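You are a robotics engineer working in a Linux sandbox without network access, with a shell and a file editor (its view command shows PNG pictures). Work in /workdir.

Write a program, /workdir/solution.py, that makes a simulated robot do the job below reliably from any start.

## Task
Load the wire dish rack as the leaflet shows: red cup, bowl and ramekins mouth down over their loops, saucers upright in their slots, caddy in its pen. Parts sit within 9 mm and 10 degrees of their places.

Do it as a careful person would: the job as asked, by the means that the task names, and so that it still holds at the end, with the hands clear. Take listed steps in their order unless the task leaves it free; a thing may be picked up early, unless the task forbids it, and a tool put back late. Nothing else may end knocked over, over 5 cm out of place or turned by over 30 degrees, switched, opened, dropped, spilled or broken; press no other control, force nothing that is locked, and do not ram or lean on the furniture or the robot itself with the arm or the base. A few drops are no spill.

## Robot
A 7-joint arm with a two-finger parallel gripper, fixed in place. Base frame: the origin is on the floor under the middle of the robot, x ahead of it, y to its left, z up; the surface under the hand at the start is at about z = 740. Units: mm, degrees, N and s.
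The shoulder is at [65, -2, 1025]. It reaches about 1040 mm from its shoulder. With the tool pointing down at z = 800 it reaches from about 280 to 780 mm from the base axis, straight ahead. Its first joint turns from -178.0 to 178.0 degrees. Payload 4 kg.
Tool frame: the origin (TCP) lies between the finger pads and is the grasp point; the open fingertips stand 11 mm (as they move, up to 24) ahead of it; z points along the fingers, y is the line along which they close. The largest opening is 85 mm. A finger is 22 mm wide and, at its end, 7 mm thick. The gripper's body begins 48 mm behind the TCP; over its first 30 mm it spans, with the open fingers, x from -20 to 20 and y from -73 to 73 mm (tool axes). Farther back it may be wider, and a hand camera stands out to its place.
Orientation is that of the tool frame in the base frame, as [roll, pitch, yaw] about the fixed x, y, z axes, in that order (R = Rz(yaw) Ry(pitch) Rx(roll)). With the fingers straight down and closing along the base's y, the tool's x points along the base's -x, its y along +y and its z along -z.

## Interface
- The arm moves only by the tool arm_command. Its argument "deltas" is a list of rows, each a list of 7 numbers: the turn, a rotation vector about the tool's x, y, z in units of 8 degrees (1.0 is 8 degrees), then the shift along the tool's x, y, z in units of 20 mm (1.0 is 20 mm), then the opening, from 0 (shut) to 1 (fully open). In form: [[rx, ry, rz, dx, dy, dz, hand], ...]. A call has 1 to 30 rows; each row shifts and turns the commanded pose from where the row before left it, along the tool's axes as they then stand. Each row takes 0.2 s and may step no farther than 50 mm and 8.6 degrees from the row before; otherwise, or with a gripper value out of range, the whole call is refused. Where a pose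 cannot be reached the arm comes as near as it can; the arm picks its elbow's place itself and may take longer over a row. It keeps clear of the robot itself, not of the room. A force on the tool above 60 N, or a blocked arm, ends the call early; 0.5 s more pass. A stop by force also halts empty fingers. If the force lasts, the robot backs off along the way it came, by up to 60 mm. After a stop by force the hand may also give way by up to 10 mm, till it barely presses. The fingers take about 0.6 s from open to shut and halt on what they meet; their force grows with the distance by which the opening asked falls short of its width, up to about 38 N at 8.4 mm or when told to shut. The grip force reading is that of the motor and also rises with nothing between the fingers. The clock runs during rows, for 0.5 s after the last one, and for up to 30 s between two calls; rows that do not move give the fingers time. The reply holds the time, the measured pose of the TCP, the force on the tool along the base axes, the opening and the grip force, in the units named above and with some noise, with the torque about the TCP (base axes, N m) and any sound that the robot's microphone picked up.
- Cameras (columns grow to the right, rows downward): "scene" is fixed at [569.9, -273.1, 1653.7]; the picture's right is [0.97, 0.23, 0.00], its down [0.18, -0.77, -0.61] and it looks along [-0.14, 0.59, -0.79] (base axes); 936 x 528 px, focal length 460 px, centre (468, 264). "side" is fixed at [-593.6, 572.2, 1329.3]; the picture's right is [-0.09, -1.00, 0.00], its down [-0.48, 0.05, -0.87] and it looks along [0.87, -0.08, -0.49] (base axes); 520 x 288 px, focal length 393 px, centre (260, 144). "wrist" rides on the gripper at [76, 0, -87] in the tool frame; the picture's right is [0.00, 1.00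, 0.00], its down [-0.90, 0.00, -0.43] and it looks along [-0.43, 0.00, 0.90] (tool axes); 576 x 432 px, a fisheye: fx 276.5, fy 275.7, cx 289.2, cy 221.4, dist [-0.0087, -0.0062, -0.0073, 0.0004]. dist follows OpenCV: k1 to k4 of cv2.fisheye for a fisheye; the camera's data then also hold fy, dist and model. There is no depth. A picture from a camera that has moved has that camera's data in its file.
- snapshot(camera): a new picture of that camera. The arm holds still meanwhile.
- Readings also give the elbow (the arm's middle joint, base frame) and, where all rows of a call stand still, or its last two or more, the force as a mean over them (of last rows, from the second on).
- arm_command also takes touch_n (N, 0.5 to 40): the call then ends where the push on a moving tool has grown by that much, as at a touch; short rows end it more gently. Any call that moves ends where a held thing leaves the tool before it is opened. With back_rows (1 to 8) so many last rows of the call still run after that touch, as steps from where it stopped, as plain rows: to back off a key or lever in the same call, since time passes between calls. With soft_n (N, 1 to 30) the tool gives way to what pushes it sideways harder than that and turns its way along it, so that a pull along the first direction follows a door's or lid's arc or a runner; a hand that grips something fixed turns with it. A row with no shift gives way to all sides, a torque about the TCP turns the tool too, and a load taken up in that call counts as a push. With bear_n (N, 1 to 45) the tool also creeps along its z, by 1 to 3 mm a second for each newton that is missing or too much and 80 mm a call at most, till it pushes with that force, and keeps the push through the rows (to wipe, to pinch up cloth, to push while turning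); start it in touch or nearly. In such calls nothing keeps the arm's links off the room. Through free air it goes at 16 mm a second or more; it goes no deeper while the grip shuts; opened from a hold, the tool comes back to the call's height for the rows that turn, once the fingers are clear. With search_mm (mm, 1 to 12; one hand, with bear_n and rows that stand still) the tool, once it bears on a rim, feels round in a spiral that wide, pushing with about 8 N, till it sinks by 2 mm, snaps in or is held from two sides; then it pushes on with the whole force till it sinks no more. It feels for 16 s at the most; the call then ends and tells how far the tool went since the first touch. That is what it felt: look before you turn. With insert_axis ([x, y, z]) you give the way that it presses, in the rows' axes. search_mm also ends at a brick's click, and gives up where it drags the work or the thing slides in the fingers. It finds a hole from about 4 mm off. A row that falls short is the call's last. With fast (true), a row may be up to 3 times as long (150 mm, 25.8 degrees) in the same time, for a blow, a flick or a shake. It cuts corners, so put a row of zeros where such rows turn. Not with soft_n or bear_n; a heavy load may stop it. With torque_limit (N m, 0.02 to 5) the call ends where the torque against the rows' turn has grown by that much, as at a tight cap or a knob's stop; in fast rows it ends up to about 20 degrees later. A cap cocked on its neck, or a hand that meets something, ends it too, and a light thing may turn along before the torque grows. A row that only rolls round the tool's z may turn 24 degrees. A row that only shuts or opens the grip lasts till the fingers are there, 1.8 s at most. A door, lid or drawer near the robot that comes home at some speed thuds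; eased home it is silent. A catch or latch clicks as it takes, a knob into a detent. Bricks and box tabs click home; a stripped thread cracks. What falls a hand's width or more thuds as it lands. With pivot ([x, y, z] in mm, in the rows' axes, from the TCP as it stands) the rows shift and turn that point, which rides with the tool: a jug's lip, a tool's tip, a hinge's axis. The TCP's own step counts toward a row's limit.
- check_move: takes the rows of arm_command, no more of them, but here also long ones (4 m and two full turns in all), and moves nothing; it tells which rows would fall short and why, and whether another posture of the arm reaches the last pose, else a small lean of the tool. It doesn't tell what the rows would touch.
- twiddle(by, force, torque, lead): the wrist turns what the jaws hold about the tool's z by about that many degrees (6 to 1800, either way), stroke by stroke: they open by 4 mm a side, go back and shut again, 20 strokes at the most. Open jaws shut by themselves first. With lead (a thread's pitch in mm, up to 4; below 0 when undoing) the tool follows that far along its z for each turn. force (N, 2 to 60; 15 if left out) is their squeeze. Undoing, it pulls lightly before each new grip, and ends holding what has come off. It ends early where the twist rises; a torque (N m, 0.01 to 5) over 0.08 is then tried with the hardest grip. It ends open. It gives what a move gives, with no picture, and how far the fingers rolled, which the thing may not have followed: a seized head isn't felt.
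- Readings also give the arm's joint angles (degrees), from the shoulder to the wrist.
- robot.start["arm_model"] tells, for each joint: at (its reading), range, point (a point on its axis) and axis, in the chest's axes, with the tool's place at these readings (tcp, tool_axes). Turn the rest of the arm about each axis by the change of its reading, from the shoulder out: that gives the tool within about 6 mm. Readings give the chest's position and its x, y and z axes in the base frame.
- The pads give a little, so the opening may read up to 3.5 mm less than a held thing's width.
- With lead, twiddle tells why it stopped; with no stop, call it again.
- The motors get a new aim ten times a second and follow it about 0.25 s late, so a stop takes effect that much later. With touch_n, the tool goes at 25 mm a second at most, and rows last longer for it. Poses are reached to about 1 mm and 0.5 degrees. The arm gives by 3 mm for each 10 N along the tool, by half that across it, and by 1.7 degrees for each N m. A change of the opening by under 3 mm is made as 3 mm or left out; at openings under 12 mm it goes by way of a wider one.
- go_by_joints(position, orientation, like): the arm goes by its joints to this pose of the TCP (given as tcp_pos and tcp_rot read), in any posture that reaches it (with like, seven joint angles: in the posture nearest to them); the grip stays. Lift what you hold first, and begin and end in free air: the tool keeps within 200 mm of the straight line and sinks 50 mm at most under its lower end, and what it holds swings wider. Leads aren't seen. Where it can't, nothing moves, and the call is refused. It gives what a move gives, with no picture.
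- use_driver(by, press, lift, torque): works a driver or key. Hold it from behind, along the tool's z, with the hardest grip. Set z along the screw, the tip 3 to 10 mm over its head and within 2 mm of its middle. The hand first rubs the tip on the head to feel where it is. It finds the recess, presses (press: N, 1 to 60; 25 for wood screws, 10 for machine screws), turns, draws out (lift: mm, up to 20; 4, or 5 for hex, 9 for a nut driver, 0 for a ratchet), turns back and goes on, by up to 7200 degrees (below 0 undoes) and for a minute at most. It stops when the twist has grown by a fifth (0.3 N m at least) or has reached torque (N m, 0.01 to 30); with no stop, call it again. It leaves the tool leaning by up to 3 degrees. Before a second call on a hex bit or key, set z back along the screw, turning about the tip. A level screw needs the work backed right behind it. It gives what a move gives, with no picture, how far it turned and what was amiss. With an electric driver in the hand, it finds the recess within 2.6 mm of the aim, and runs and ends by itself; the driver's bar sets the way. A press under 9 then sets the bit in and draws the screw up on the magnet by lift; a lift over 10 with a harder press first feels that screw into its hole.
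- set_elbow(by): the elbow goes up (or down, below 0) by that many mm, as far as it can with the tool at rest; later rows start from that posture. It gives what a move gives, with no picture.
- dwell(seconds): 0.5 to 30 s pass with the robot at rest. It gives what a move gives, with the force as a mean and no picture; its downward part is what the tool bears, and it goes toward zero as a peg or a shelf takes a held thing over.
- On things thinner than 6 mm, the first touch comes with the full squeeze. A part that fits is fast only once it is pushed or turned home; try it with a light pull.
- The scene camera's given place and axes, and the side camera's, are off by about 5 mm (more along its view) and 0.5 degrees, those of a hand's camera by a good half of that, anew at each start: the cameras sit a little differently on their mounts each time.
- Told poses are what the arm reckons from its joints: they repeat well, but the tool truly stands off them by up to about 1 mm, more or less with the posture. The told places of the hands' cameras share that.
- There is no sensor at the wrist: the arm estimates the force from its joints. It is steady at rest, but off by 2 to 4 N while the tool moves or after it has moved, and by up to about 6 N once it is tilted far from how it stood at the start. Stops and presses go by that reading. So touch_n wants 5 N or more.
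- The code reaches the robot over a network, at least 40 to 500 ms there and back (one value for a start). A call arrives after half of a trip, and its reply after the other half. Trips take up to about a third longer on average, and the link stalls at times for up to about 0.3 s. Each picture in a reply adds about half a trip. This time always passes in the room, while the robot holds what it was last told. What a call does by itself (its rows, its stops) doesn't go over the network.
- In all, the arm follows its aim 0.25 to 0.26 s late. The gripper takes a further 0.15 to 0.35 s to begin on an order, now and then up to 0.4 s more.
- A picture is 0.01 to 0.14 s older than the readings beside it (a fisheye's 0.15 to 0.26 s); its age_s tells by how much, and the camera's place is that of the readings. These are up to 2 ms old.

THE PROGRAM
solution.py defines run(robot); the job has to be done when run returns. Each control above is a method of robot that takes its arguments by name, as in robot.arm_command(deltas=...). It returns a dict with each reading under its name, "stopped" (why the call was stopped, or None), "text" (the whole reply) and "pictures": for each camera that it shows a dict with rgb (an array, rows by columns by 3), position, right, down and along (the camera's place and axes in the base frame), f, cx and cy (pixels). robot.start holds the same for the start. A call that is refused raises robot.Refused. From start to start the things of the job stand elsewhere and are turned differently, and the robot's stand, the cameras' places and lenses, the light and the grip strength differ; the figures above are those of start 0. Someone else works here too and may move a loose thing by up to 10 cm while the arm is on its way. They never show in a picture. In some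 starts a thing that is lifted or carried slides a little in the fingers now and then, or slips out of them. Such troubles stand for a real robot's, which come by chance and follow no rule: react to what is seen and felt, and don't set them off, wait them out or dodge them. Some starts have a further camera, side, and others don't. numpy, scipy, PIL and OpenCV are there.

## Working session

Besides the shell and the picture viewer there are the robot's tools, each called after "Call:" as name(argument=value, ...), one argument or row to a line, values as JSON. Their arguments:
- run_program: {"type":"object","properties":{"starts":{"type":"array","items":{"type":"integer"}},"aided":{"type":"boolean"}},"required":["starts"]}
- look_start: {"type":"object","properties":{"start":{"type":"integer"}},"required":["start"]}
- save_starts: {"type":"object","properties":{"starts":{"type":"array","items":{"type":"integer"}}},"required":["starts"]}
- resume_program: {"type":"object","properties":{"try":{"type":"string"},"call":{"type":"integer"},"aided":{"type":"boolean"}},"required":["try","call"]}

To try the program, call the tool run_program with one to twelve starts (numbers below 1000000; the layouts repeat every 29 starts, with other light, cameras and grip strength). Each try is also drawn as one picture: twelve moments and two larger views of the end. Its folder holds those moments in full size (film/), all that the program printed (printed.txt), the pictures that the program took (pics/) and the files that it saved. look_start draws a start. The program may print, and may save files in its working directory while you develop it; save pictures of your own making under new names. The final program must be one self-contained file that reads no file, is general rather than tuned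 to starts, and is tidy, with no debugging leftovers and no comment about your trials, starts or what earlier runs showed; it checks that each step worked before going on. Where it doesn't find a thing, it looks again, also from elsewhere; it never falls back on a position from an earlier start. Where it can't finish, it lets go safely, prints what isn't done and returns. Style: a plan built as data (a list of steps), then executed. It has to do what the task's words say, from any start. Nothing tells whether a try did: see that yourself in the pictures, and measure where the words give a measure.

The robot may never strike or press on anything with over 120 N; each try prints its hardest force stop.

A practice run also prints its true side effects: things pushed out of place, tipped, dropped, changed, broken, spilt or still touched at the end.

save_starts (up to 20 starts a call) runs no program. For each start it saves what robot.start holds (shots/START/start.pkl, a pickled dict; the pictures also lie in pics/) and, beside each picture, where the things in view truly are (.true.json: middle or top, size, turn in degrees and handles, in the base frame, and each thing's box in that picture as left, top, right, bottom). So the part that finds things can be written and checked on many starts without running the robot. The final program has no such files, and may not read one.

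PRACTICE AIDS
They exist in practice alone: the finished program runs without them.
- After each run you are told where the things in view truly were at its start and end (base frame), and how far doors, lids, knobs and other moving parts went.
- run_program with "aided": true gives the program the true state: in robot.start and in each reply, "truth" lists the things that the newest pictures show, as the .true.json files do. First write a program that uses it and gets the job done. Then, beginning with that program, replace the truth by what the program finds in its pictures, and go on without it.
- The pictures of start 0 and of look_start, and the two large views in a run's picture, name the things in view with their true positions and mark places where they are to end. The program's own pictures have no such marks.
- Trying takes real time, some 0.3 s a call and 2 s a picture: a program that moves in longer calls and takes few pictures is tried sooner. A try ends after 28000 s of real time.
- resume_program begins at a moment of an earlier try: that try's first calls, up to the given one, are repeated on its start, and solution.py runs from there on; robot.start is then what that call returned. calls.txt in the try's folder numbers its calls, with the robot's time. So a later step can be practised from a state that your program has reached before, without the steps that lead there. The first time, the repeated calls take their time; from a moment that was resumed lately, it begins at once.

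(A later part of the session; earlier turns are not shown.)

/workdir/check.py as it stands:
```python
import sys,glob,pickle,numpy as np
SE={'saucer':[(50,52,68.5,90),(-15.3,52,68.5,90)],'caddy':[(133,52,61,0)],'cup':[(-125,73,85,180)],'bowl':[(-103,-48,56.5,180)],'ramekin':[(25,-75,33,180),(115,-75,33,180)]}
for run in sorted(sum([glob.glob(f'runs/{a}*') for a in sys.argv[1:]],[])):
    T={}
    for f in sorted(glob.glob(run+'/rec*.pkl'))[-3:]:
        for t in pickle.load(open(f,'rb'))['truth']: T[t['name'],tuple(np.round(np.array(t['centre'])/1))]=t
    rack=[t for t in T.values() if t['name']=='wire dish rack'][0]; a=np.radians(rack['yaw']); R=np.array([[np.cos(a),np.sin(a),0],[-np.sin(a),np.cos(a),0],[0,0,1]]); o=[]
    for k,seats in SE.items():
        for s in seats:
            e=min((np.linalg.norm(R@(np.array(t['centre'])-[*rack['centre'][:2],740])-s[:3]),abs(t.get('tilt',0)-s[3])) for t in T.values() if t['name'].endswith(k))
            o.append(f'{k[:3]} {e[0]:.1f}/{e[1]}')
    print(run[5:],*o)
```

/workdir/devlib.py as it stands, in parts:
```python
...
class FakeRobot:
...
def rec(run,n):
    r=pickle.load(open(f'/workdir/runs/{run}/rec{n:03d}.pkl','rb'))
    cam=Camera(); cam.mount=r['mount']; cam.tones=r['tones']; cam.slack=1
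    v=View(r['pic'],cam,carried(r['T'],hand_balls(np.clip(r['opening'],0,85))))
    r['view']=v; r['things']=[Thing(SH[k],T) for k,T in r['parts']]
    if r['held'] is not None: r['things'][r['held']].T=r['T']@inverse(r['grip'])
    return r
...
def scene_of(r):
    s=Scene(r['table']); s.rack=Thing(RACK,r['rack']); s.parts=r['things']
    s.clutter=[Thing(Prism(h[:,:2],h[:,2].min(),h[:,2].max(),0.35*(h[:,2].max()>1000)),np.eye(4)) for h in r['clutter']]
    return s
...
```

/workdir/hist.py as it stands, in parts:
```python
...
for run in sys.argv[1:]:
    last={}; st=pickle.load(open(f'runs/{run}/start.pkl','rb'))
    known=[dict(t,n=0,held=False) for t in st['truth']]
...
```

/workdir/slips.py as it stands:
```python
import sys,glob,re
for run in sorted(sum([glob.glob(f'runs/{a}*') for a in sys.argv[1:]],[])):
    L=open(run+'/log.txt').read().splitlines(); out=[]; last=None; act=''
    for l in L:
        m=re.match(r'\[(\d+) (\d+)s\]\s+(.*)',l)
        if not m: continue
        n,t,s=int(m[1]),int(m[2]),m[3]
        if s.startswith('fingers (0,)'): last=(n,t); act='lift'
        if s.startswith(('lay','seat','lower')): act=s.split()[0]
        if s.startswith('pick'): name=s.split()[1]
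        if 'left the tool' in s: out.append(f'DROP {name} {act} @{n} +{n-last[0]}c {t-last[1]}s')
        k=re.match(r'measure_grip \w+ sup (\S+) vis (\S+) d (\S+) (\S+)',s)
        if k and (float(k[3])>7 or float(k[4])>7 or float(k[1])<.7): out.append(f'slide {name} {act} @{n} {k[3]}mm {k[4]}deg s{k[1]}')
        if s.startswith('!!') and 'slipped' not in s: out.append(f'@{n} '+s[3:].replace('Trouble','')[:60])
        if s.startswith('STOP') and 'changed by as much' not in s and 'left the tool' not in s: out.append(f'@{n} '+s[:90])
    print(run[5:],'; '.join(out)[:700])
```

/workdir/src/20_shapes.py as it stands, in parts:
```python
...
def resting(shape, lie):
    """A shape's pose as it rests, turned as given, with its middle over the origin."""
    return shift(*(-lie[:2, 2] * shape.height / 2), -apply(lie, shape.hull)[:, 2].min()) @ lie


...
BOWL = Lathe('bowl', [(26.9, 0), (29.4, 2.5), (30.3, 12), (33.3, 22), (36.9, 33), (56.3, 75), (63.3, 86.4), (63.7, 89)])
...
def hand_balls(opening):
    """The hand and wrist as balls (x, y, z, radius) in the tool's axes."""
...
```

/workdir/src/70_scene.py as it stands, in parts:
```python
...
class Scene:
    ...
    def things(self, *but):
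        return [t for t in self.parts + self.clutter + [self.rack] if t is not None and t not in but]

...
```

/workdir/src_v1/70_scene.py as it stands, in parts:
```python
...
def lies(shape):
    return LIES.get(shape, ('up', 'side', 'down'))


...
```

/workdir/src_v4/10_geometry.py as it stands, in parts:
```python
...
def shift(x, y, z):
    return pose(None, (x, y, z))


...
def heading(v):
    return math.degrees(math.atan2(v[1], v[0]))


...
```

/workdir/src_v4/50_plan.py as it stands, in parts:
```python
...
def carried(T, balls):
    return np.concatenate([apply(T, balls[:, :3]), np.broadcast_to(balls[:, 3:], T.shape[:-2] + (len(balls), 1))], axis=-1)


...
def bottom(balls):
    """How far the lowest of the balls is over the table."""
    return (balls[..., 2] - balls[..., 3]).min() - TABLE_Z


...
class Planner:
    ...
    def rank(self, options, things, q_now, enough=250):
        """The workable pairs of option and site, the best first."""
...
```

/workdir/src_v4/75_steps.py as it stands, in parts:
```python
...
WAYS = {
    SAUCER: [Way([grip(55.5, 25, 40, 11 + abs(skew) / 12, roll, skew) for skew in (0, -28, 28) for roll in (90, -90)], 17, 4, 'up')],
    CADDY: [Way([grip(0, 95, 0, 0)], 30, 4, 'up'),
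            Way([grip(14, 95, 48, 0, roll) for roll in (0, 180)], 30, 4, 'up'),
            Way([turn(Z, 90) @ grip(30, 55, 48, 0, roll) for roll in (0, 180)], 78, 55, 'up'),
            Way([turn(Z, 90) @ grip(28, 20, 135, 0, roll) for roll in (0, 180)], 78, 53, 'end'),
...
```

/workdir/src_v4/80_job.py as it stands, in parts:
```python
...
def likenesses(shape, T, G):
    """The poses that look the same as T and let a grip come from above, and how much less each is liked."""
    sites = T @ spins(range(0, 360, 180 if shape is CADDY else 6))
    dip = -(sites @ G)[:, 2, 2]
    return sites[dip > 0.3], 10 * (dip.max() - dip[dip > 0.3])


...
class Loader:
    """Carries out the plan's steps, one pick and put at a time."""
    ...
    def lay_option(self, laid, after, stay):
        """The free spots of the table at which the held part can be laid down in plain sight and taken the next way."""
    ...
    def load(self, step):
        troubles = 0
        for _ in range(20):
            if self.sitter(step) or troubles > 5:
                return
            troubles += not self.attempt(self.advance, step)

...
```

```bash
cd /workdir; python check.py 013 2>&1 | head -40; cat lg.sh; ls runs | grep 013
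```

```text
013_start58 sau 1.9/4 sau 2.9/2 cad 0.4/0 cup 0.9/0 bow 1.2/0 ram 0.6/0 ram 0.4/0
013_start59 sau 2.5/4 sau 2.8/4 cad 0.9/0 cup 1.0/0 bow 1.0/0 ram 0.5/0 ram 1.3/0
013_start61 sau 3.1/3 sau 3.0/4 cad 1.9/0 cup 0.8/0 bow 2.9/0 ram 0.9/0 ram 1.2/0
013_start65 sau 2.6/3 sau 2.7/2 cad 2.1/0 cup 2.3/0 bow 1.3/0 ram 2.0/0 ram 2.3/0
013_start67 sau 3.2/3 sau 2.8/4 cad 2.6/0 cup 0.7/0 bow 2.5/0 ram 1.0/0 ram 1.9/0
013_start70 sau 2.1/4 sau 1.3/4 cad 1.6/0 cup 1.1/0 bow 1.9/0 ram 0.6/0 ram 2.0/0
013_start76 sau 2.3/4 sau 2.4/4 cad 1.8/0 cup 0.8/0 bow 1.5/0 ram 0.6/0 ram 1.0/0
013_start79 sau 2.3/4 sau 2.4/4 cad 2.0/0 cup 1.5/0 bow 1.7/0 ram 0.5/0 ram 1.2/0
013_start82 sau 2.2/4 sau 2.4/4 cad 1.3/0 cup 0.9/0 bow 0.8/0 ram 1.4/0 ram 0.8/0
013_start86 sau 2.3/4 sau 2.4/4 cad 0.0/0 cup 1.4/0 bow 1.1/0 ram 1.0/0 ram 1.4/0
#!/bin/sh
# compact log: lg.sh RUN FROM TO
awk -v a=${2:-0} -v b=${3:-99999} '{n=substr($1,2)+0; if (n>=a && n<=b) print}' runs/$1/log.txt | grep -v -e 'reach none' -e ' 1120\. \]' -e ' 960\. \]' -e 'fit_rack rack sup 0\.[89]' -e 'confirm .* sup \(1\.00\|0\.[89]\)' -e '\] approach' -e 'fingers (85,)' -e '\] release' -e '\] lower' | sed -e 's/ cpu .*//' -e 's/; the commanded pose.*\[\] / /' -e 's/the force on the tool changed by as much as was asked/touch/' -e 's/   */ /g' -e 's/measure_grip/MG/' -e 's/ [0-9]*s\]/]/' | cut -c1-150
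013_start58
013_start59
013_start61
013_start65
013_start67
013_start70
013_start76
013_start79
013_start82
013_start86
```

```bash
cd /workdir; python slips.py 013 2>&1 | head -50; cat runs/013_start67/printed.txt | head -20; grep -c . runs/013_start67/log.txt; grep -E "\] (load|pick|lay|seat|recover|lower|touch_down|!!)" runs/013_start67/log.txt | awk '{printf "%s%s:%s%s ", $1,$2,$3,$4}' | cut -c1-4500
```

```text
013_start58 slide caddy lay @83 2.0mm 5.0deg s0.52; slide caddy lower @86 3.2mm 4.7deg s0.61; slide caddy lower @104 1.3mm 1.2deg s0.66; @107 approach ('there is no clear way to the caddy'); slide caddy lift @135 0.4mm 1.0deg s0.53
013_start59 DROP saucer seat @31 +3c 4s; slide saucer lower @71 2.4mm 1.2deg s0.69; slide saucer lower @94 1.0mm 0.3deg s0.56; DROP cup lift @160 +1c 2s; DROP cup seat @187 +3c 3s; slide bowl lay @257 21.1mm 25.4deg s1.00; DROP bowl seat @271 +4c 5s; DROP bowl lift @296 +1c 3s
013_start61 slide saucer lower @64 1.1mm 0.5deg s0.59; slide caddy lift @78 1.3mm 2.2deg s0.33; slide cup lay @200 9.2mm 0.3deg s0.98; DROP cup seat @228 +3c 4s; DROP bowl lift @305 +1c 2s; DROP bowl seat @333 +3c 4s
013_start65 slide saucer lower @42 0.9mm 0.5deg s0.69; slide saucer lower @64 0.9mm 0.6deg s0.68; slide caddy lay @85 0.9mm 0.5deg s0.62; slide caddy lower @88 0.4mm 0.6deg s0.60; @91 approach ('there is no clear way to the caddy'); @116 approach ('the caddy is not where it was'); slide caddy lift @157 0.4mm 1.2deg s0.65
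013_start67 slide saucer lower @64 1.3mm 1.4deg s0.61; DROP cup lift @127 +1c 2s; DROP cup seat @155 +4c 7s; slide bowl lower @289 11.4mm 0.7deg s0.95
013_start70 slide saucer lower @88 1.5mm 0.8deg s0.62; slide cup lower @149 7.9mm 0.3deg s0.99; DROP cup seat @157 +3c 3s; slide ramekin lift @271 33.5mm 39.0deg s1.00; DROP ramekin lay @272 +3c 2s
013_start76 DROP saucer seat @54 +4c 6s; slide saucer lower @88 0.5mm 0.7deg s0.58
013_start79 slide saucer lower @64 1.5mm 1.0deg s0.63; @71 approach ('the caddy is not where it was'); DROP cup lay @162 +4c 8s; @166 survey ('there is no clear way to a lookout'); DROP ramekin seat @351 +3c 4s
013_start82 slide saucer lower @67 0.6mm 0.2deg s0.63
013_start86 slide saucer lower @39 0.5mm 0.7deg s0.68; slide saucer lower @61 1.3mm 0.7deg s0.59; slide caddy lay @77 2.3mm 6.8deg s0.44; slide caddy lower @80 4.0mm 2.7deg s0.50; slide caddy lift @93 3.3mm 2.6deg s0.47; slide ramekin lay @302 6.0mm 10.8deg s0.93
Looking again: the cup slipped out of the fingers
Looking again: the cup slipped out of the fingers
The rack is loaded.
615
[1940s]:loadfirst [1940s]:picksaucer [3070s]:seatfirst [3886s]:lower [44100s]:loadsecond [44100s]:picksaucer [55117s]:seatsecond [61128s]:lower [67140s]:loadcaddy [67140s]:pickcaddy [77155s]:seatcaddy [84167s]:lower [90178s]:loadcup [90178s]:pickcup [101195s]:lay [103206s]:lower [108213s]:pickcup [113221s]:lay [118228s]:lower [123235s]:pickcup [127243s]:!!pick [127243s]:recover [144275s]:pickcup [153292s]:seatcup [155297s]:!!reach [155297s]:recover [172332s]:pickcup [181355s]:seatcup [184359s]:lower [190371s]:loadbowl [190371s]:pickbowl [199384s]:lay [201388s]:lower [207395s]:pickbowl [216406s]:lay [218409s]:lower [224416s]:pickbowl [233426s]:lay [235430s]:lower [241437s]:pickbowl [250448s]:lay [252451s]:lower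 [258458s]:pickbowl [267469s]:lay [269472s]:lower [275480s]:pickbowl [284490s]:lay [286493s]:lower [297505s]:pickbowl [306515s]:lay [308518s]:lower [314526s]:pickbowl [323536s]:lay [325540s]:lower [331547s]:pickbowl [340557s]:lay [342561s]:lower [348568s]:pickbowl [357578s]:lay [359582s]:lower [365589s]:pickbowl [374600s]:lay [376603s]:lower [382610s]:pickbowl [391621s]:lay [393624s]:lower [399632s]:pickbowl [408642s]:lay [410645s]:lower [416653s]:pickbowl [425664s]:lay [427668s]:lower [433676s]:pickbowl [442686s]:lay [445695s]:lower [451703s]:pickbowl [462723s]:lay [465735s]:lower [470741s]:pickbowl [475749s]:seatbowl [480756s]:lower [486767s]:loadfirst [486767s]:pickramekin [496783s]:lay [501792s]:lower [506798s]:pickramekin [512808s]:lay [517818s]:lower [522824s]:pickramekin [527830s]:seatfirst [531837s]:lower [537847s]:loadsecond [537847s]:pickramekin [547863s]:lay [550875s]:lower [555882s]:pickramekin [560890s]:lay [566900s]:lower [571907s]:pickramekin [576913s]:seatsecond [581921s]:lower 
```

```bash
cd /workdir; awk '{n=substr($1,2)+0; if (n>=190 && n<=262) print}' runs/013_start67/log.txt | sed -e 's/   */ /g' | cut -c1-170 | head -90
```

```text
[190 371s] confirm cup sup 0.99 vis 1.00 d 0.5 0.2 err [ 1.4 -0.6 0.2] tilt 180/180 
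[190 371s] load bowl
[190 371s] pick bowl bowl
[190 371s] approach bowl bowl
[190 371s] reach none cpu 0.0
[190 371s] reach none cpu 0.0
[191 375s] reach cost 0.4 site [375.7 613.3 739.5] q [ 75. 32. -0. 89. 28. 40. -147.] dq 2 cpu 0.3
[192 375s] follow bowl sup 0.99 vis 1.00 d 0.7 0.0 err [ 0.8 -0.2 -1.4] tilt 0/0 
[194 377s] follow bowl sup 0.99 vis 0.91 d 0.8 0.0 err [ 0.8 0.6 -1.6] tilt 0/0 
[196 381s] follow bowl sup 0.94 vis 0.85 d 0.3 0.0 err [ 0.7 0.8 -1.5] tilt 0/0 
[197 383s] fingers (0,) -> 3.2 cpu 0.0
[199 384s] measure_grip bowl sup 0.99 vis 0.70 d 2.3 1.9 err [ 0.4 0.2 -1.2] tilt 2/2 w 3.2
[199 384s] lay
[199 384s] reach none cpu 0.0
[199 384s] reach none cpu 0.0
[200 388s] reach cost 0.6 site [374.5 626.1 740. ] q [ 72. 42. -0. 87. 27. 31. -143.] dq 1 cpu 0.2
[201 388s] measure_grip bowl sup 1.00 vis 0.70 d 0.4 0.1 err [ 0.7 0.5 -1.4] tilt 0/0 w 3.2
[201 388s] lower 
[204 391s] measure_grip bowl sup 1.00 vis 0.70 d 0.4 0.0 err [ 0.4 -0.4 -1.1] tilt 0/0 w 3.2
[204 391s] release
[205 394s] fingers (9.2, 28) -> 28.1 cpu 0.0
[206 394s] follow bowl sup 0.97 vis 0.87 d 0.7 0.0 err [ 0.2 -0.3 -1.1] tilt 0/0 
[207 395s] pick bowl bowl
[207 395s] approach bowl bowl
[207 395s] reach none cpu 0.0
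[207 395s] reach none cpu 0.0
[208 397s] reach cost 0.1 site [374.2 625.7 739.4] q [ 74. 32. -0. 89. 25. 38. -141.] dq 1 cpu 0.1
[209 397s] follow bowl sup 1.00 vis 0.96 d 0.7 0.0 err [ 0.7 -0.5 -1.4] tilt 0/0 
[211 399s] follow bowl sup 0.98 vis 0.92 d 0.4 0.0 err [ 0.4 -0.6 -1.7] tilt 0/0 
[213 402s] follow bowl sup 0.95 vis 0.86 d 0.7 0.0 err [ 0. -0. -1.5] tilt 0/0 
[214 404s] fingers (0,) -> 2.9 cpu 0.0
[216 406s] measure_grip bowl sup 0.99 vis 0.70 d 1.7 2.0 err [ 0.2 0.7 -0.6] tilt 2/3 w 2.9
[216 406s] lay
[216 406s] reach none cpu 0.0
[216 406s] reach none cpu 0.0
[217 409s] reach cost 0.5 site [374.5 626.1 740. ] q [ 71. 42. -0. 87. 26. 31. -142.] dq 3 cpu 0.2
[218 409s] measure_grip bowl sup 0.99 vis 0.69 d 0.9 0.3 err [ 0.2 0.8 -1.3] tilt 0/1 w 2.9
[218 409s] lower 
[221 413s] measure_grip bowl sup 1.00 vis 0.69 d 0.6 0.2 err [ 0.9 0.6 -1.4] tilt 0/0 w 2.9
[221 413s] release
[222 415s] fingers (8.9, 28) -> 28.1 cpu 0.0
[223 415s] follow bowl sup 0.98 vis 0.86 d 0.6 0.0 err [-0.3 -0.1 -1. ] tilt 0/0 
[224 416s] pick bowl bowl
[224 416s] approach bowl bowl
[224 416s] reach none cpu 0.0
[224 416s] reach none cpu 0.0
[225 418s] reach cost 0.1 site [374.7 625.9 739.5] q [ 74. 32. -0. 89. 25. 38. -141.] dq 1 cpu 0.1
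[226 418s] follow bowl sup 0.99 vis 0.96 d 0.6 0.0 err [-0.1 -0.5 -1.5] tilt 0/0 
[228 419s] follow bowl sup 0.99 vis 0.91 d 0.4 0.0 err [ 0. -0.1 -1.5] tilt 0/0 
[230 423s] follow bowl sup 0.95 vis 0.86 d 0.2 0.0 err [-0. 0. -1.5] tilt 0/0 
[231 425s] fingers (0,) -> 2.9 cpu 0.0
[233 426s] measure_grip bowl sup 0.99 vis 0.70 d 2.8 2.3 err [ 0.4 0.1 -0.5] tilt 2/3 w 2.9
[233 426s] lay
[233 426s] reach none cpu 0.0
[233 426s] reach none cpu 0.0
[234 430s] reach cost 0.5 site [374.5 626.1 740. ] q [ 71. 42. -0. 87. 25. 31. -141.] dq 2 cpu 0.2
[235 430s] measure_grip bowl sup 0.99 vis 0.69 d 0.5 0.1 err [ 0.6 0.6 -0.8] tilt 0/0 w 2.9
[235 430s] lower 
[238 433s] measure_grip bowl sup 0.99 vis 0.69 d 0.4 0.3 err [ 0.2 0. -1.1] tilt 0/1 w 2.9
[238 433s] release
[239 436s] fingers (8.9, 28) -> 28.1 cpu 0.0
[240 436s] follow bowl sup 0.95 vis 0.85 d 1.4 0.0 err [-0.1 0.3 -1.1] tilt 0/0 
[241 437s] pick bowl bowl
[241 437s] approach bowl bowl
[241 437s] reach none cpu 0.0
[241 437s] reach none cpu 0.0
[242 439s] reach cost 0.1 site [374.9 627.3 739.4] q [ 74. 32. -0. 89. 25. 38. -141.] dq 1 cpu 0.1
[243 439s] follow bowl sup 0.98 vis 0.96 d 0.7 0.0 err [ 0.5 0.2 -1.4] tilt 0/0 
[245 440s] follow bowl sup 0.98 vis 0.91 d 0.5 0.0 err [ 0.4 0.6 -1.5] tilt 0/0 
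[247 444s] follow bowl sup 0.96 vis 0.86 d 0.4 0.0 err [ 0.1 0.9 -1.3] tilt 0/0 
[248 446s] fingers (0,) -> 2.9 cpu 0.0
[250 448s] measure_grip bowl sup 0.99 vis 0.69 d 2.1 2.0 err [ 0.3 0.6 -1.2] tilt 2/2 w 2.9
[250 448s] lay
[250 448s] reach none cpu 0.0
[250 448s] reach none cpu 0.0
[251 451s] reach cost 0.5 site [374.5 626.1 740. ] q [ 71. 42. -0. 87. 25. 31. -141.] dq 1 cpu 0.2
[252 451s] measure_grip bowl sup 0.99 vis 0.70 d 0.7 0.1 err [ 0.9 -0.3 -1.7] tilt 0/0 w 2.9
[252 451s] lower 
[255 454s] measure_grip bowl sup 1.00 vis 0.69 d 0.4 0.2 err [ 0.5 0.7 -1.2] tilt 0/1 w 2.9
[255 454s] release
[256 457s] fingers (8.9, 28) -> 28.1 cpu 0.0
[257 457s] follow bowl sup 0.97 vis 0.86 d 1.3 0.0 err [-0.2 -0. -1. ] tilt 0/0 
[258 458s] pick bowl bowl
[258 458s] approach bowl bowl
[258 458s] reach none cpu 0.0
[258 458s] reach none cpu 0.0
[259 460s] reach cost 0.1 site [373.8 627. 739.5] q [ 74. 32. -0. 89. 25. 38. -141.] dq 2 cpu 0.1
[260 460s] follow bowl sup 1.00 vis 0.97 d 1.0 0.0 err [ 0.4 -0.5 -1.5] tilt 0/0 
[262 462s] follow bowl sup 0.99 vis 0.91 d 0.4 0.0 err [ 0.4 -0.1 -1.7] tilt 0/0 
```

```bash
cd /workdir; awk '{n=substr($1,2)+0; if (n>=425 && n<=476) print}' runs/013_start67/log.txt | sed -e 's/   */ /g' | grep -E "reach|lay|pick" | cut -c1-170 | head -40; cat t8.py | head -30
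```

```text
[425 664s] lay
[425 664s] reach none cpu 0.0
[425 664s] reach none cpu 0.0
[426 668s] reach cost 0.5 site [395.8 647.3 740. ] q [ 70. 45. -0. 81. 24. 33. -137.] dq 1 cpu 0.2
[433 676s] pick bowl bowl
[433 676s] reach none cpu 0.0
[433 676s] reach none cpu 0.0
[434 677s] reach cost 0.1 site [396.1 648.3 739.5] q [ 72. 35. -0. 83. 23. 40. -137.] dq 2 cpu 0.1
[442 686s] lay
[444 695s] reach cost 11.4 site [222.4 590.8 766.3] q [ 91. 67. -22. 39. 55. 101. -36.] dq 4 cpu 0.3
[451 703s] pick bowl bowl
[451 703s] reach none cpu 0.0
[454 714s] reach cost 3.7 site [221.1 587.4 766.1] q [ 41. 69. -21. 42. -35. 96. 115.] dq 0 cpu 0.3
[462 723s] lay
[464 735s] reach cost 1.6 site [204.8 583.7 829. ] q [ 52. 63. 0. 63. -51. 82. -51.] dq 0 cpu 0.6
[470 741s] pick bowl bowl
from devlib import *
ims=[]
for a in sys.argv[1:]:
    run,ns=a.split(':')
    for n in ns.split(','):
        r=rec(run,int(n)); th=[(t.shape,t.T) for t in r['things']]
        im=draw(r['view'],th,1,False); cv2.putText(im,f'{run[4:]} {n}',(5,20),0,.6,(255,255,0),1); ims.append(im)
grid(ims,3)
```

```bash
cd /workdir; cat devlib.py | head -70; cat dry.py | head -60
```

```text
import glob, json, pickle, sys, os
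from PIL import Image
exec(''.join(open(f).read() for f in sorted(glob.glob('/workdir/src/*.py'))))
np.set_printoptions(precision=2,suppress=True,linewidth=160)
CAM=pose(Rotation.from_matrix(np.array([[0,1,0],[-0.9026,0,-0.4304],[-0.4304,0,0.9026]]).T).as_matrix(),[76,0,-87])
def loadpic(path):
    c=json.load(open(path.replace('.png','.json')))
    for k in ('position','right','down','along'): c[k]=np.array(c[k],float)
    c['rgb']=np.array(Image.open(path).convert('RGB')); return c
def wview(path,cam,opening=85):
    c=loadpic(path); T=pose(np.array([c['right'],c['down'],c['along']]).T,c['position'])@inverse(CAM)
    b=hand_balls(opening); b[:,:3]=apply(T,b[:,:3])
    v=View(c,cam,b ); v.tool=T; return v
def draw(v,things,S=2,mask=True,crop=None):
    im=v.raw.copy()
    if mask: im[v.open<.5]=im[v.open<.5]*[1,1,0]+[0,0,90]
    im=cv2.resize(im,None,fx=S,fy=S,interpolation=cv2.INTER_CUBIC)
    for shape,T in things:
        P,N=shape.contour(apply(inverse(T),v.eye[None])[0])
        for u in v.project(apply(T,P)):
            if abs(u).max()<5000: cv2.circle(im,(int((u[0]+.5)*S),int((u[1]+.5)*S)),1,(0,255,0),-1)
    if crop: im=im[crop[1]*S:crop[3]*S,crop[0]*S:crop[2]*S]
    return im
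def grid(ims,cols,out='v/a.png'):
    h=max(i.shape[0] for i in ims); w=max(i.shape[1] for i in ims)
    W=np.zeros((h*((len(ims)+cols-1)//cols),w*cols,3),np.uint8)
    for k,i in enumerate(ims): W[k//cols*h:k//cols*h+i.shape[0],k%cols*w:k%cols*w+i.shape[1]]=i
    Image.fromarray(W).save(out)
KINDS={'wire dish rack':RACK,'red cup':CUP,'red bowl':BOWL,'red ramekin':RAMEKIN,'red saucer':SAUCER,'spoon caddy':CADDY}
class FakeRobot:
    def __init__(self,start): self.start=start
def survey_data(n):
    start,log=pickle.load(open(f'/workdir/runs/006_start{n}/log.pkl','rb'))
    arm=Arm(FakeRobot(start)); V={'start':[arm.view(k,p) for k,p in start['pictures'].items()],'over':[],'rack':[]}
    for tag,cam,pic,T,op,q,tr in log:
        arm.T,arm.q,arm.opening=T,q,op; V[tag].append(arm.view(cam,pic))
    truth=[Thing(KINDS[t['name']],shift(*t['centre'][:2],740)@turn(Z,t['yaw'])) for t in start['truth'] if t['name'] in KINDS]
    return arm,V,truth
SH={s.name:s for s in (CUP,BOWL,RAMEKIN,SAUCER,CADDY)}
def rec(run,n):
    r=pickle.load(open(f'/workdir/runs/{run}/rec{n:03d}.pkl','rb'))
    cam=Camera(); cam.mount=r['mount']; cam.tones=r['tones']; cam.slack=1
    v=View(r['pic'],cam,carried(r['T'],hand_balls(np.clip(r['opening'],0,85))))
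    r['view']=v; r['things']=[Thing(SH[k],T) for k,T in r['parts']]
    if r['held'] is not None: r['things'][r['held']].T=r['T']@inverse(r['grip'])
    return r
def true_caddy(r):
    t=[t for t in r['truth'] if 'caddy' in t['name']][0]
    return shift(*t['centre'])@turn(Z,t['yaw'])@shift(0,0,-49)
def scene_of(r):
    s=Scene(r['table']); s.rack=Thing(RACK,r['rack']); s.parts=r['things']
    s.clutter=[Thing(Prism(h[:,:2],h[:,2].min(),h[:,2].max(),0.35*(h[:,2].max()>1000)),np.eye(4)) for h in r['clutter']]
    return s
def recs(run): return sorted(int(f[-7:-4]) for f in glob.glob(f'/workdir/runs/{run}/rec*.pkl'))
def split_support(shape,T,views):
    out=[]
    for a in [shape]+shape.marks:
        c=sum(pulls(a,T,v,2)[4] for v in views); out.append(f'{c[0]:.0f}/{c[1]:.0f}')
    return out
from devlib import *
import time, traceback
class Sim:
    Refused=RuntimeError
    def __init__(self,start):
        self.start=start; self.chain=Chain(start); self.q=np.radians(start['joint angles']); self.T=tool_pose(start); self.w=85; self.L=None; self.travel=0; self.room=99; self.calls=0; self.gap=99; self.edge=999; self.high=0
    def reply(self):
        r=self.chain.room(self.q); self.room=min(self.room,r)
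        if r<3: print('   low room',np.degrees(self.q).round(),[f.name for f in traceback.extract_stack()[-6:-1]])
        return {'tcp_pos':self.T[:3,3],'tcp_rot':Rotation.from_matrix(self.T[:3,:3]).as_euler('xyz',degrees=True),'joint angles':np.degrees(self.q),'gripper_width':self.w,'ft_force':[0,0,0],'stopped':None}
    def go_by_joints(self,position,orientation,like):
        L=self.L; self.calls+=1; qs=np.linspace(self.q,np.radians(like),25); T=self.chain.forward(qs)[0]; b=carried(T,L.hand())
        self.gap=min(self.gap,gaps(b,L.scene.things(L.held)+L.planner.body).min())
        if L.held:
            P=(T@inverse(L.grip)@shift(0,0,L.held.shape.height/2))[:,:3,3]; self.edge=min(self.edge,L.scene.inset(P).min()); lb=carried(T,load_balls(L.held.shape,L.grip))
            self.high=max(self.high,(lb[...,2].min(1)-740).max())
        self.travel+=np.degrees(abs(np.radians(like)-self.q).max()); self.q=np.radians(like); self.T=self.chain.forward(self.q[None])[0][0]; return self.reply()
    def arm_command(self,deltas,**k):
        for r in deltas:
            self.T=self.T@pose(Rotation.from_rotvec(np.radians(np.array(r[:3])*8)).as_matrix(),np.array(r[3:6])*20)
            self.q=self.chain.solve(self.q[None],self.T,3)[0][0]
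            if r[6]>0: self.w=r[6]*85
            elif self.L.want: self.w=self.L.want
        self.T=self.chain.forward(self.q[None])[0][0]
        return self.reply()
def world(n):
    start=pickle.load(open(f'shots/{n}/start.pkl','rb')); sim=Sim(start); L=Loader(sim); sim.L=L
    tr={}
    for cam in ('scene','side','wrist'):
        for t in json.load(open(f'shots/{n}/pics/000_{cam}.true.json'))['things']: tr[(t['name'],tuple(t['centre']))]=t
    th=[Thing(KINDS[t['name']],shift(*t['centre'][:2],740)@turn(Z,t['yaw'])) for t in tr.values() if t['name'] in KINDS]
    L.scene.rack=[t for t in th if t.shape is RACK][0]; L.scene.parts=[t for t in th if t.shape is not RACK]
    lf=[t for t in tr.values() if 'leaflet' in t['name']]
    tab=L.scene.table; back=tab[:3,1]*np.sign(tab[:3,1]@tab[:3,3])
    T=shift(*lf[0]['centre'][:2],0)@turn(Z,lf[0]['yaw']) if lf else shift(*(L.scene.rack.T[:2,3]+back[:2]*(290 if abs(L.scene.rack.T[:3,0]@back)<.5 else 345)),0)@turn(Z,heading(back)+90)
    L.scene.clutter=[Thing(Prism(apply(T,corners((-210,-97,0),(210,97,0)))[:,:2],740,1015,.35),np.eye(4))]
    if os.path.exists(f'runs/006_start{n}/log.pkl'):
        if not os.path.exists(f'v/clutter{n}.pkl'):
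            arm,V,truth=survey_data(n); table=find_table(V['start']+V['over']); W=V['over'][:5]
            calibrate(truth,W+V['rack'],(14,10,7,5,3)); table=refine_table(table,W)
            pickle.dump((table,[c.shape.hull for c in find_clutter(W,V['over'][5:],table,truth)]),open(f'v/clutter{n}.pkl','wb'))
        L.scene.table,cl=pickle.load(open(f'v/clutter{n}.pkl','rb'))
        L.scene.clutter=[Thing(Prism(h[:,:2],740,h[:,2].max(),.35*(h[:,2].max()>1000)),np.eye(4)) for h in cl]
    return sim,L
if __name__=='__main__':
  for n in map(int,sys.argv[1:]):
    sim,L=world(n); out=[]; t0=time.time(); slow=[0]
    def look(target=None,rack=False):
        if L.held: L.held.T=L.arm.T@inverse(L.grip)
        return 0
    L.look=look; L.want=None
    fing=L.arm.fingers
    def fingers(*o):
        if o==(0,): L.want=L.way.width
        return fing(*o)
    L.arm.fingers=fingers
    reach=L.reach
    def rc(*a):
        t=time.time(); c=reach(*a); slow[0]=max(slow[0],time.time()-t)
        if c: out.append(f'{c.cost:.0f}'+(f'^{sim.high/10:.0f}' if sim.high else '')); sim.high=0
```

```bash
cd /workdir; ls runs/013_start67 | grep -v rec | head; ls runs/013_start67/film | head -20; ls runs/*.png 2>/dev/null | head -3
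```

```text
calls.txt
film
film.png
log.txt
pics
printed.txt
solution.py
start.pkl
00_0s.png
01_39s.png
02_74s.png
03_114s.png
04_162s.png
05_230s.png
06_290s.png
07_409s.png
08_561s.png
09_732s.png
10_813s.png
11_949s.png
```

View /workdir/runs/013_start67/film/07_409s.png

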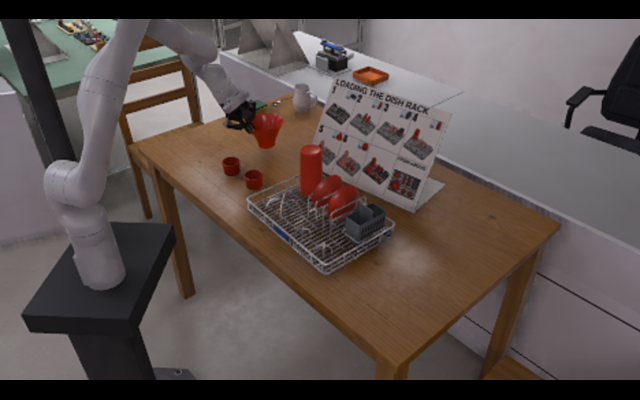

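```bash
cd /workdir; cat > t30.py <<'E'
from devlib import *
run,n=sys.argv[1],int(sys.argv[2])
r=rec(run,n); start=pickle.load(open(f'runs/{run}/start.pkl','rb'))
L=Loader(FakeRobot(start)); L.scene=scene_of(r); L.arm.T,L.arm.q,L.arm.opening=r['T'],r['q'],r['opening']
L.held=r['things'][r['held']]; L.grip=r['grip']; L.way=WAYS[BOWL][2]
print('table',L.scene.table[:3,3],heading(L.scene.table[:3,0]),'rack',L.scene.rack.T[:3,3],heading(L.scene.rack.T[:3,0]))
for p in L.scene.parts: print(p.shape.name,p.middle)
for c in L.scene.clutter: print('clutter',c.shape.hull.min(0),c.shape.hull.max(0))
print('grip',L.grip, 'nominal',L.way.grips)
shape=BOWL
laid=resting(shape,shape.lies['side'])
after=next(way for way in WAYS[shape] if len(likenesses(shape,laid,way.grips[0])[0]))
print(WAYS[shape].index(after))
o=L.lay_option(laid,after,False); print(len(o.sites))
print('tool z in laid', (laid@L.grip)[:3,2], bottom(carried(shift(0,0,740)@laid@L.grip,hand_balls(28))))
print(len(L.planner.rank([o],L.scene.things(L.held),L.arm.q)))
E
python t30.py 013_start67 216 | head -50
```

```text
table [586.68 456.38 740.  ] 134.999999999865 rack [577.31 243.54 740.32] -47.463616302592186
saucer [652.24 241.76 807.54]
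saucer [608.29 290.04 806.46]
caddy [707.32 179.9  801.05]
bowl [374.61 626.02 813.87]
cup [547.39 385.36 825.17]
ramekin [279.33 492.28 760.77]
ramekin [364.05 418.45 761.08]
clutter [523.04 303.65 740.  ] [1104.28  727.91 1015.  ]
grip [[-0.    0.88 -0.47 62.21]
 [ 1.    0.   -0.    0.64]
 [-0.   -0.47 -0.88 87.24]
 [ 0.    0.    0.    1.  ]] nominal [array([[-0.  ,  0.88, -0.47, 61.5 ],
       [ 1.  ,  0.  ,  0.  ,  0.  ],
       [ 0.  , -0.47, -0.88, 88.  ],
       [ 0.  ,  0.  ,  0.  ,  1.  ]]), array([[-0.  , -0.88, -0.47, 61.5 ],
       [-1.  ,  0.  ,  0.  ,  0.  ],
       [ 0.  ,  0.47, -0.88, 88.  ],
       [ 0.  ,  0.  ,  0.  ,  1.  ]])]
1
703
tool z in laid [ 0.65 -0.   -0.76] 84.87250645051654
1
```

```bash
cd /workdir; cat >> t30.py <<'E'
import collections
for G in L.way.grips+[r['grip']]:
    L.grip=G
    o=L.lay_option(laid,after,False); c=L.planner.rank([o],L.scene.things(L.held),L.arm.q); print('both',len(c),[round(x.cost,1) for x in c[:3]])
    o=L.lay_option(laid,L.way,False); c=L.planner.rank([o],L.scene.things(L.held),L.arm.q,5000); print('lay alone',len(o.sites),len(c),[round(x.cost,1) for x in c[:3]])
    print(collections.Counter(int(round((heading(x.site[:3,2])-heading(x.site[:3,3]))/20)*20%360) for x in c))
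o=L.lay_option(laid,after,False)
print('take',collections.Counter(int(round((heading(x[:3,2])-heading(x[:3,3]))/20)*20%360) for x in o.sites))
print('radii',np.histogram(np.hypot(*o.sites[:,:2,3].T)))
print(L.arm.chain.hub)
E
python t30.py 013_start67 216 | tail -15
```

```text
703
tool z in laid [ 0.65 -0.   -0.76] 84.87250645051654
1
both 1 [np.float64(11.0)]
lay alone 3114 1705 [np.float64(1.3), np.float64(1.3), np.float64(1.3)]
Counter({180: 331, 160: 319, 200: 263, 140: 256, 220: 185, 120: 156, 240: 86, 260: 57, 100: 42, 280: 9, 80: 1})
both 1 [np.float64(12.1)]
lay alone 3114 1696 [np.float64(1.0), np.float64(1.1), np.float64(1.1)]
Counter({200: 323, 220: 321, 180: 283, 240: 233, 160: 213, 140: 117, 260: 105, 120: 61, 100: 30, 280: 9, 80: 1})
both 1 [np.float64(11.1)]
lay alone 3114 1698 [np.float64(1.3), np.float64(1.3), np.float64(1.3)]
Counter({180: 331, 160: 317, 200: 261, 140: 253, 220: 186, 120: 156, 240: 87, 260: 58, 100: 39, 280: 9, 80: 1})
take Counter({20: 119, 0: 113, 340: 112, 40: 102, 320: 96, 60: 63, 300: 59, 80: 23, 280: 14, 100: 2})
radii (array([ 19,  45,  88, 122, 120, 106,  90,  69,  36,   8]), array([ 557.07,  605.4 ,  653.73,  702.06,  750.39,  798.72,  847.05,  895.38,  943.71,  992.04, 1040.37]))
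[  59.9     0.21 1024.8 ]
```

```bash
cd /workdir; sed -n 60,90p dry.py; cat dry2.py | head -70
```

```text
        if c: out.append(f'{c.cost:.0f}'+(f'^{sim.high/10:.0f}' if sim.high else '')); sim.high=0
        elif a[0]: out.append(f'[-{len(L.planner.rank(a[0],L.scene.things(L.held,*a[1:]),L.arm.q))}]')
        return c
    L.reach=rc
    for step in PLAN:
        out.append('|'+step.shape.name[:3])
        try:
            for k in range(6):
                if not L.sitter(step): L.advance(step)
            if not L.sitter(step): raise Trouble('loop')
        except Trouble as e:
            out.append('FAIL '+str(e))
            part=L.held or [p for p in L.scene.parts if p.shape is step.shape and not L.scene.in_rack(p)][0]
            part.T=L.scene.rack.T@step.seat; L.held=None; L.around=None; L.rise(300)
    print(n,' '.join(out),f'room {sim.room:.0f} gap {sim.gap:.0f} edge {sim.edge:.0f} calls {sim.calls} travel {sim.travel:.0f} t {time.time()-t0:.0f} slow {slow[0]:.1f}',flush=True)
# offline: a part lands somewhere at random; can it be brought to its seat?
from dry import *
import collections
def rig(n):
    sim,L=world(n); L.want=None; ways=[]
    def look(target=None,rack=False):
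        if L.held: L.held.T=L.arm.T@inverse(L.grip)
        return 0
    L.look=look; fing=L.arm.fingers
    def fingers(*o):
        if o==(0,): L.want=L.way.width; ways.append([w for ws in WAYS.values() for w in ws if w is L.way] and next(ws.index(L.way) for ws in WAYS.values() if L.way in ws))
        return fing(*o)
    L.arm.fingers=fingers
    return sim,L,ways
def go(L,step):
    try:
        for k in range(8):
            if L.sitter(step): return 'ok'
            L.advance(step)
        return 'loop'
    except Trouble as e: return str(e)
if __name__=='__main__':
  if sys.argv[1]=='67':
    for k in (2,3):
        sim,L,ways=rig(9); r=rec('011_start67',297); s=scene_of(r); L.scene=s
        c=[p for p in s.parts if p.shape is CADDY][0]; c.T=true_caddy(r)
        print(PLAN[k].name,go(L,PLAN[k]),ways,sim.gap,sim.room)
  else:
    rng=np.random.default_rng(int(sys.argv[1])); t0=time.time(); stat=collections.Counter()
    while time.time()-t0<float(sys.argv[2]):
        n=int(rng.integers(29)); k=int(rng.choice([2,3,3,4,4,5,5])); sim,L,ways=rig(n); s=L.scene
        if len(s.parts)<7: continue
        done=[]
        for st in PLAN[:k]:
            p=[p for p in s.parts if p.shape is st.shape and p not in done][0]; p.T=s.rack.T@st.seat; done.append(p)
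        step=PLAN[k]; p=[p for p in s.parts if p.shape is step.shape and p not in done][0]; home=p.middle.copy()
        if k==5:
            q=[q for q in s.parts if q.shape is RAMEKIN and q is not p][0]
        lie='side' if step.shape is not CADDY else rng.choice(['side','end'])
        for _ in range(200):
            c=home+(s.rack.T[:3,3]-home)*rng.uniform(0,.6)+rng.normal(0,70,3)
            p.T=shift(c[0],c[1],740)@turn(Z,rng.uniform(0,360))@resting(p.shape,p.shape.lies[lie]); H=apply(p.T,p.shape.hull)
            if s.inset(H).min()>0 and gaps(np.c_[H,np.zeros(len(H))],s.things(p)).min()>0: break
        if k==5: s.parts.remove(q); s.clutter.append(q)
        T0=p.T.copy(); res=go(L,step); stat[step.shape.name,res=='ok']+=1
        if res!='ok': print(n,step.name,lie,res,ways,'at',Thing(p.shape,T0).middle.round(),'axis',T0[:3,2].round(1),'gap %.0f'%gaps(np.c_[H,np.zeros(len(H))],s.things(p)).min(),flush=True)
    print(sorted(stat.items()))
```

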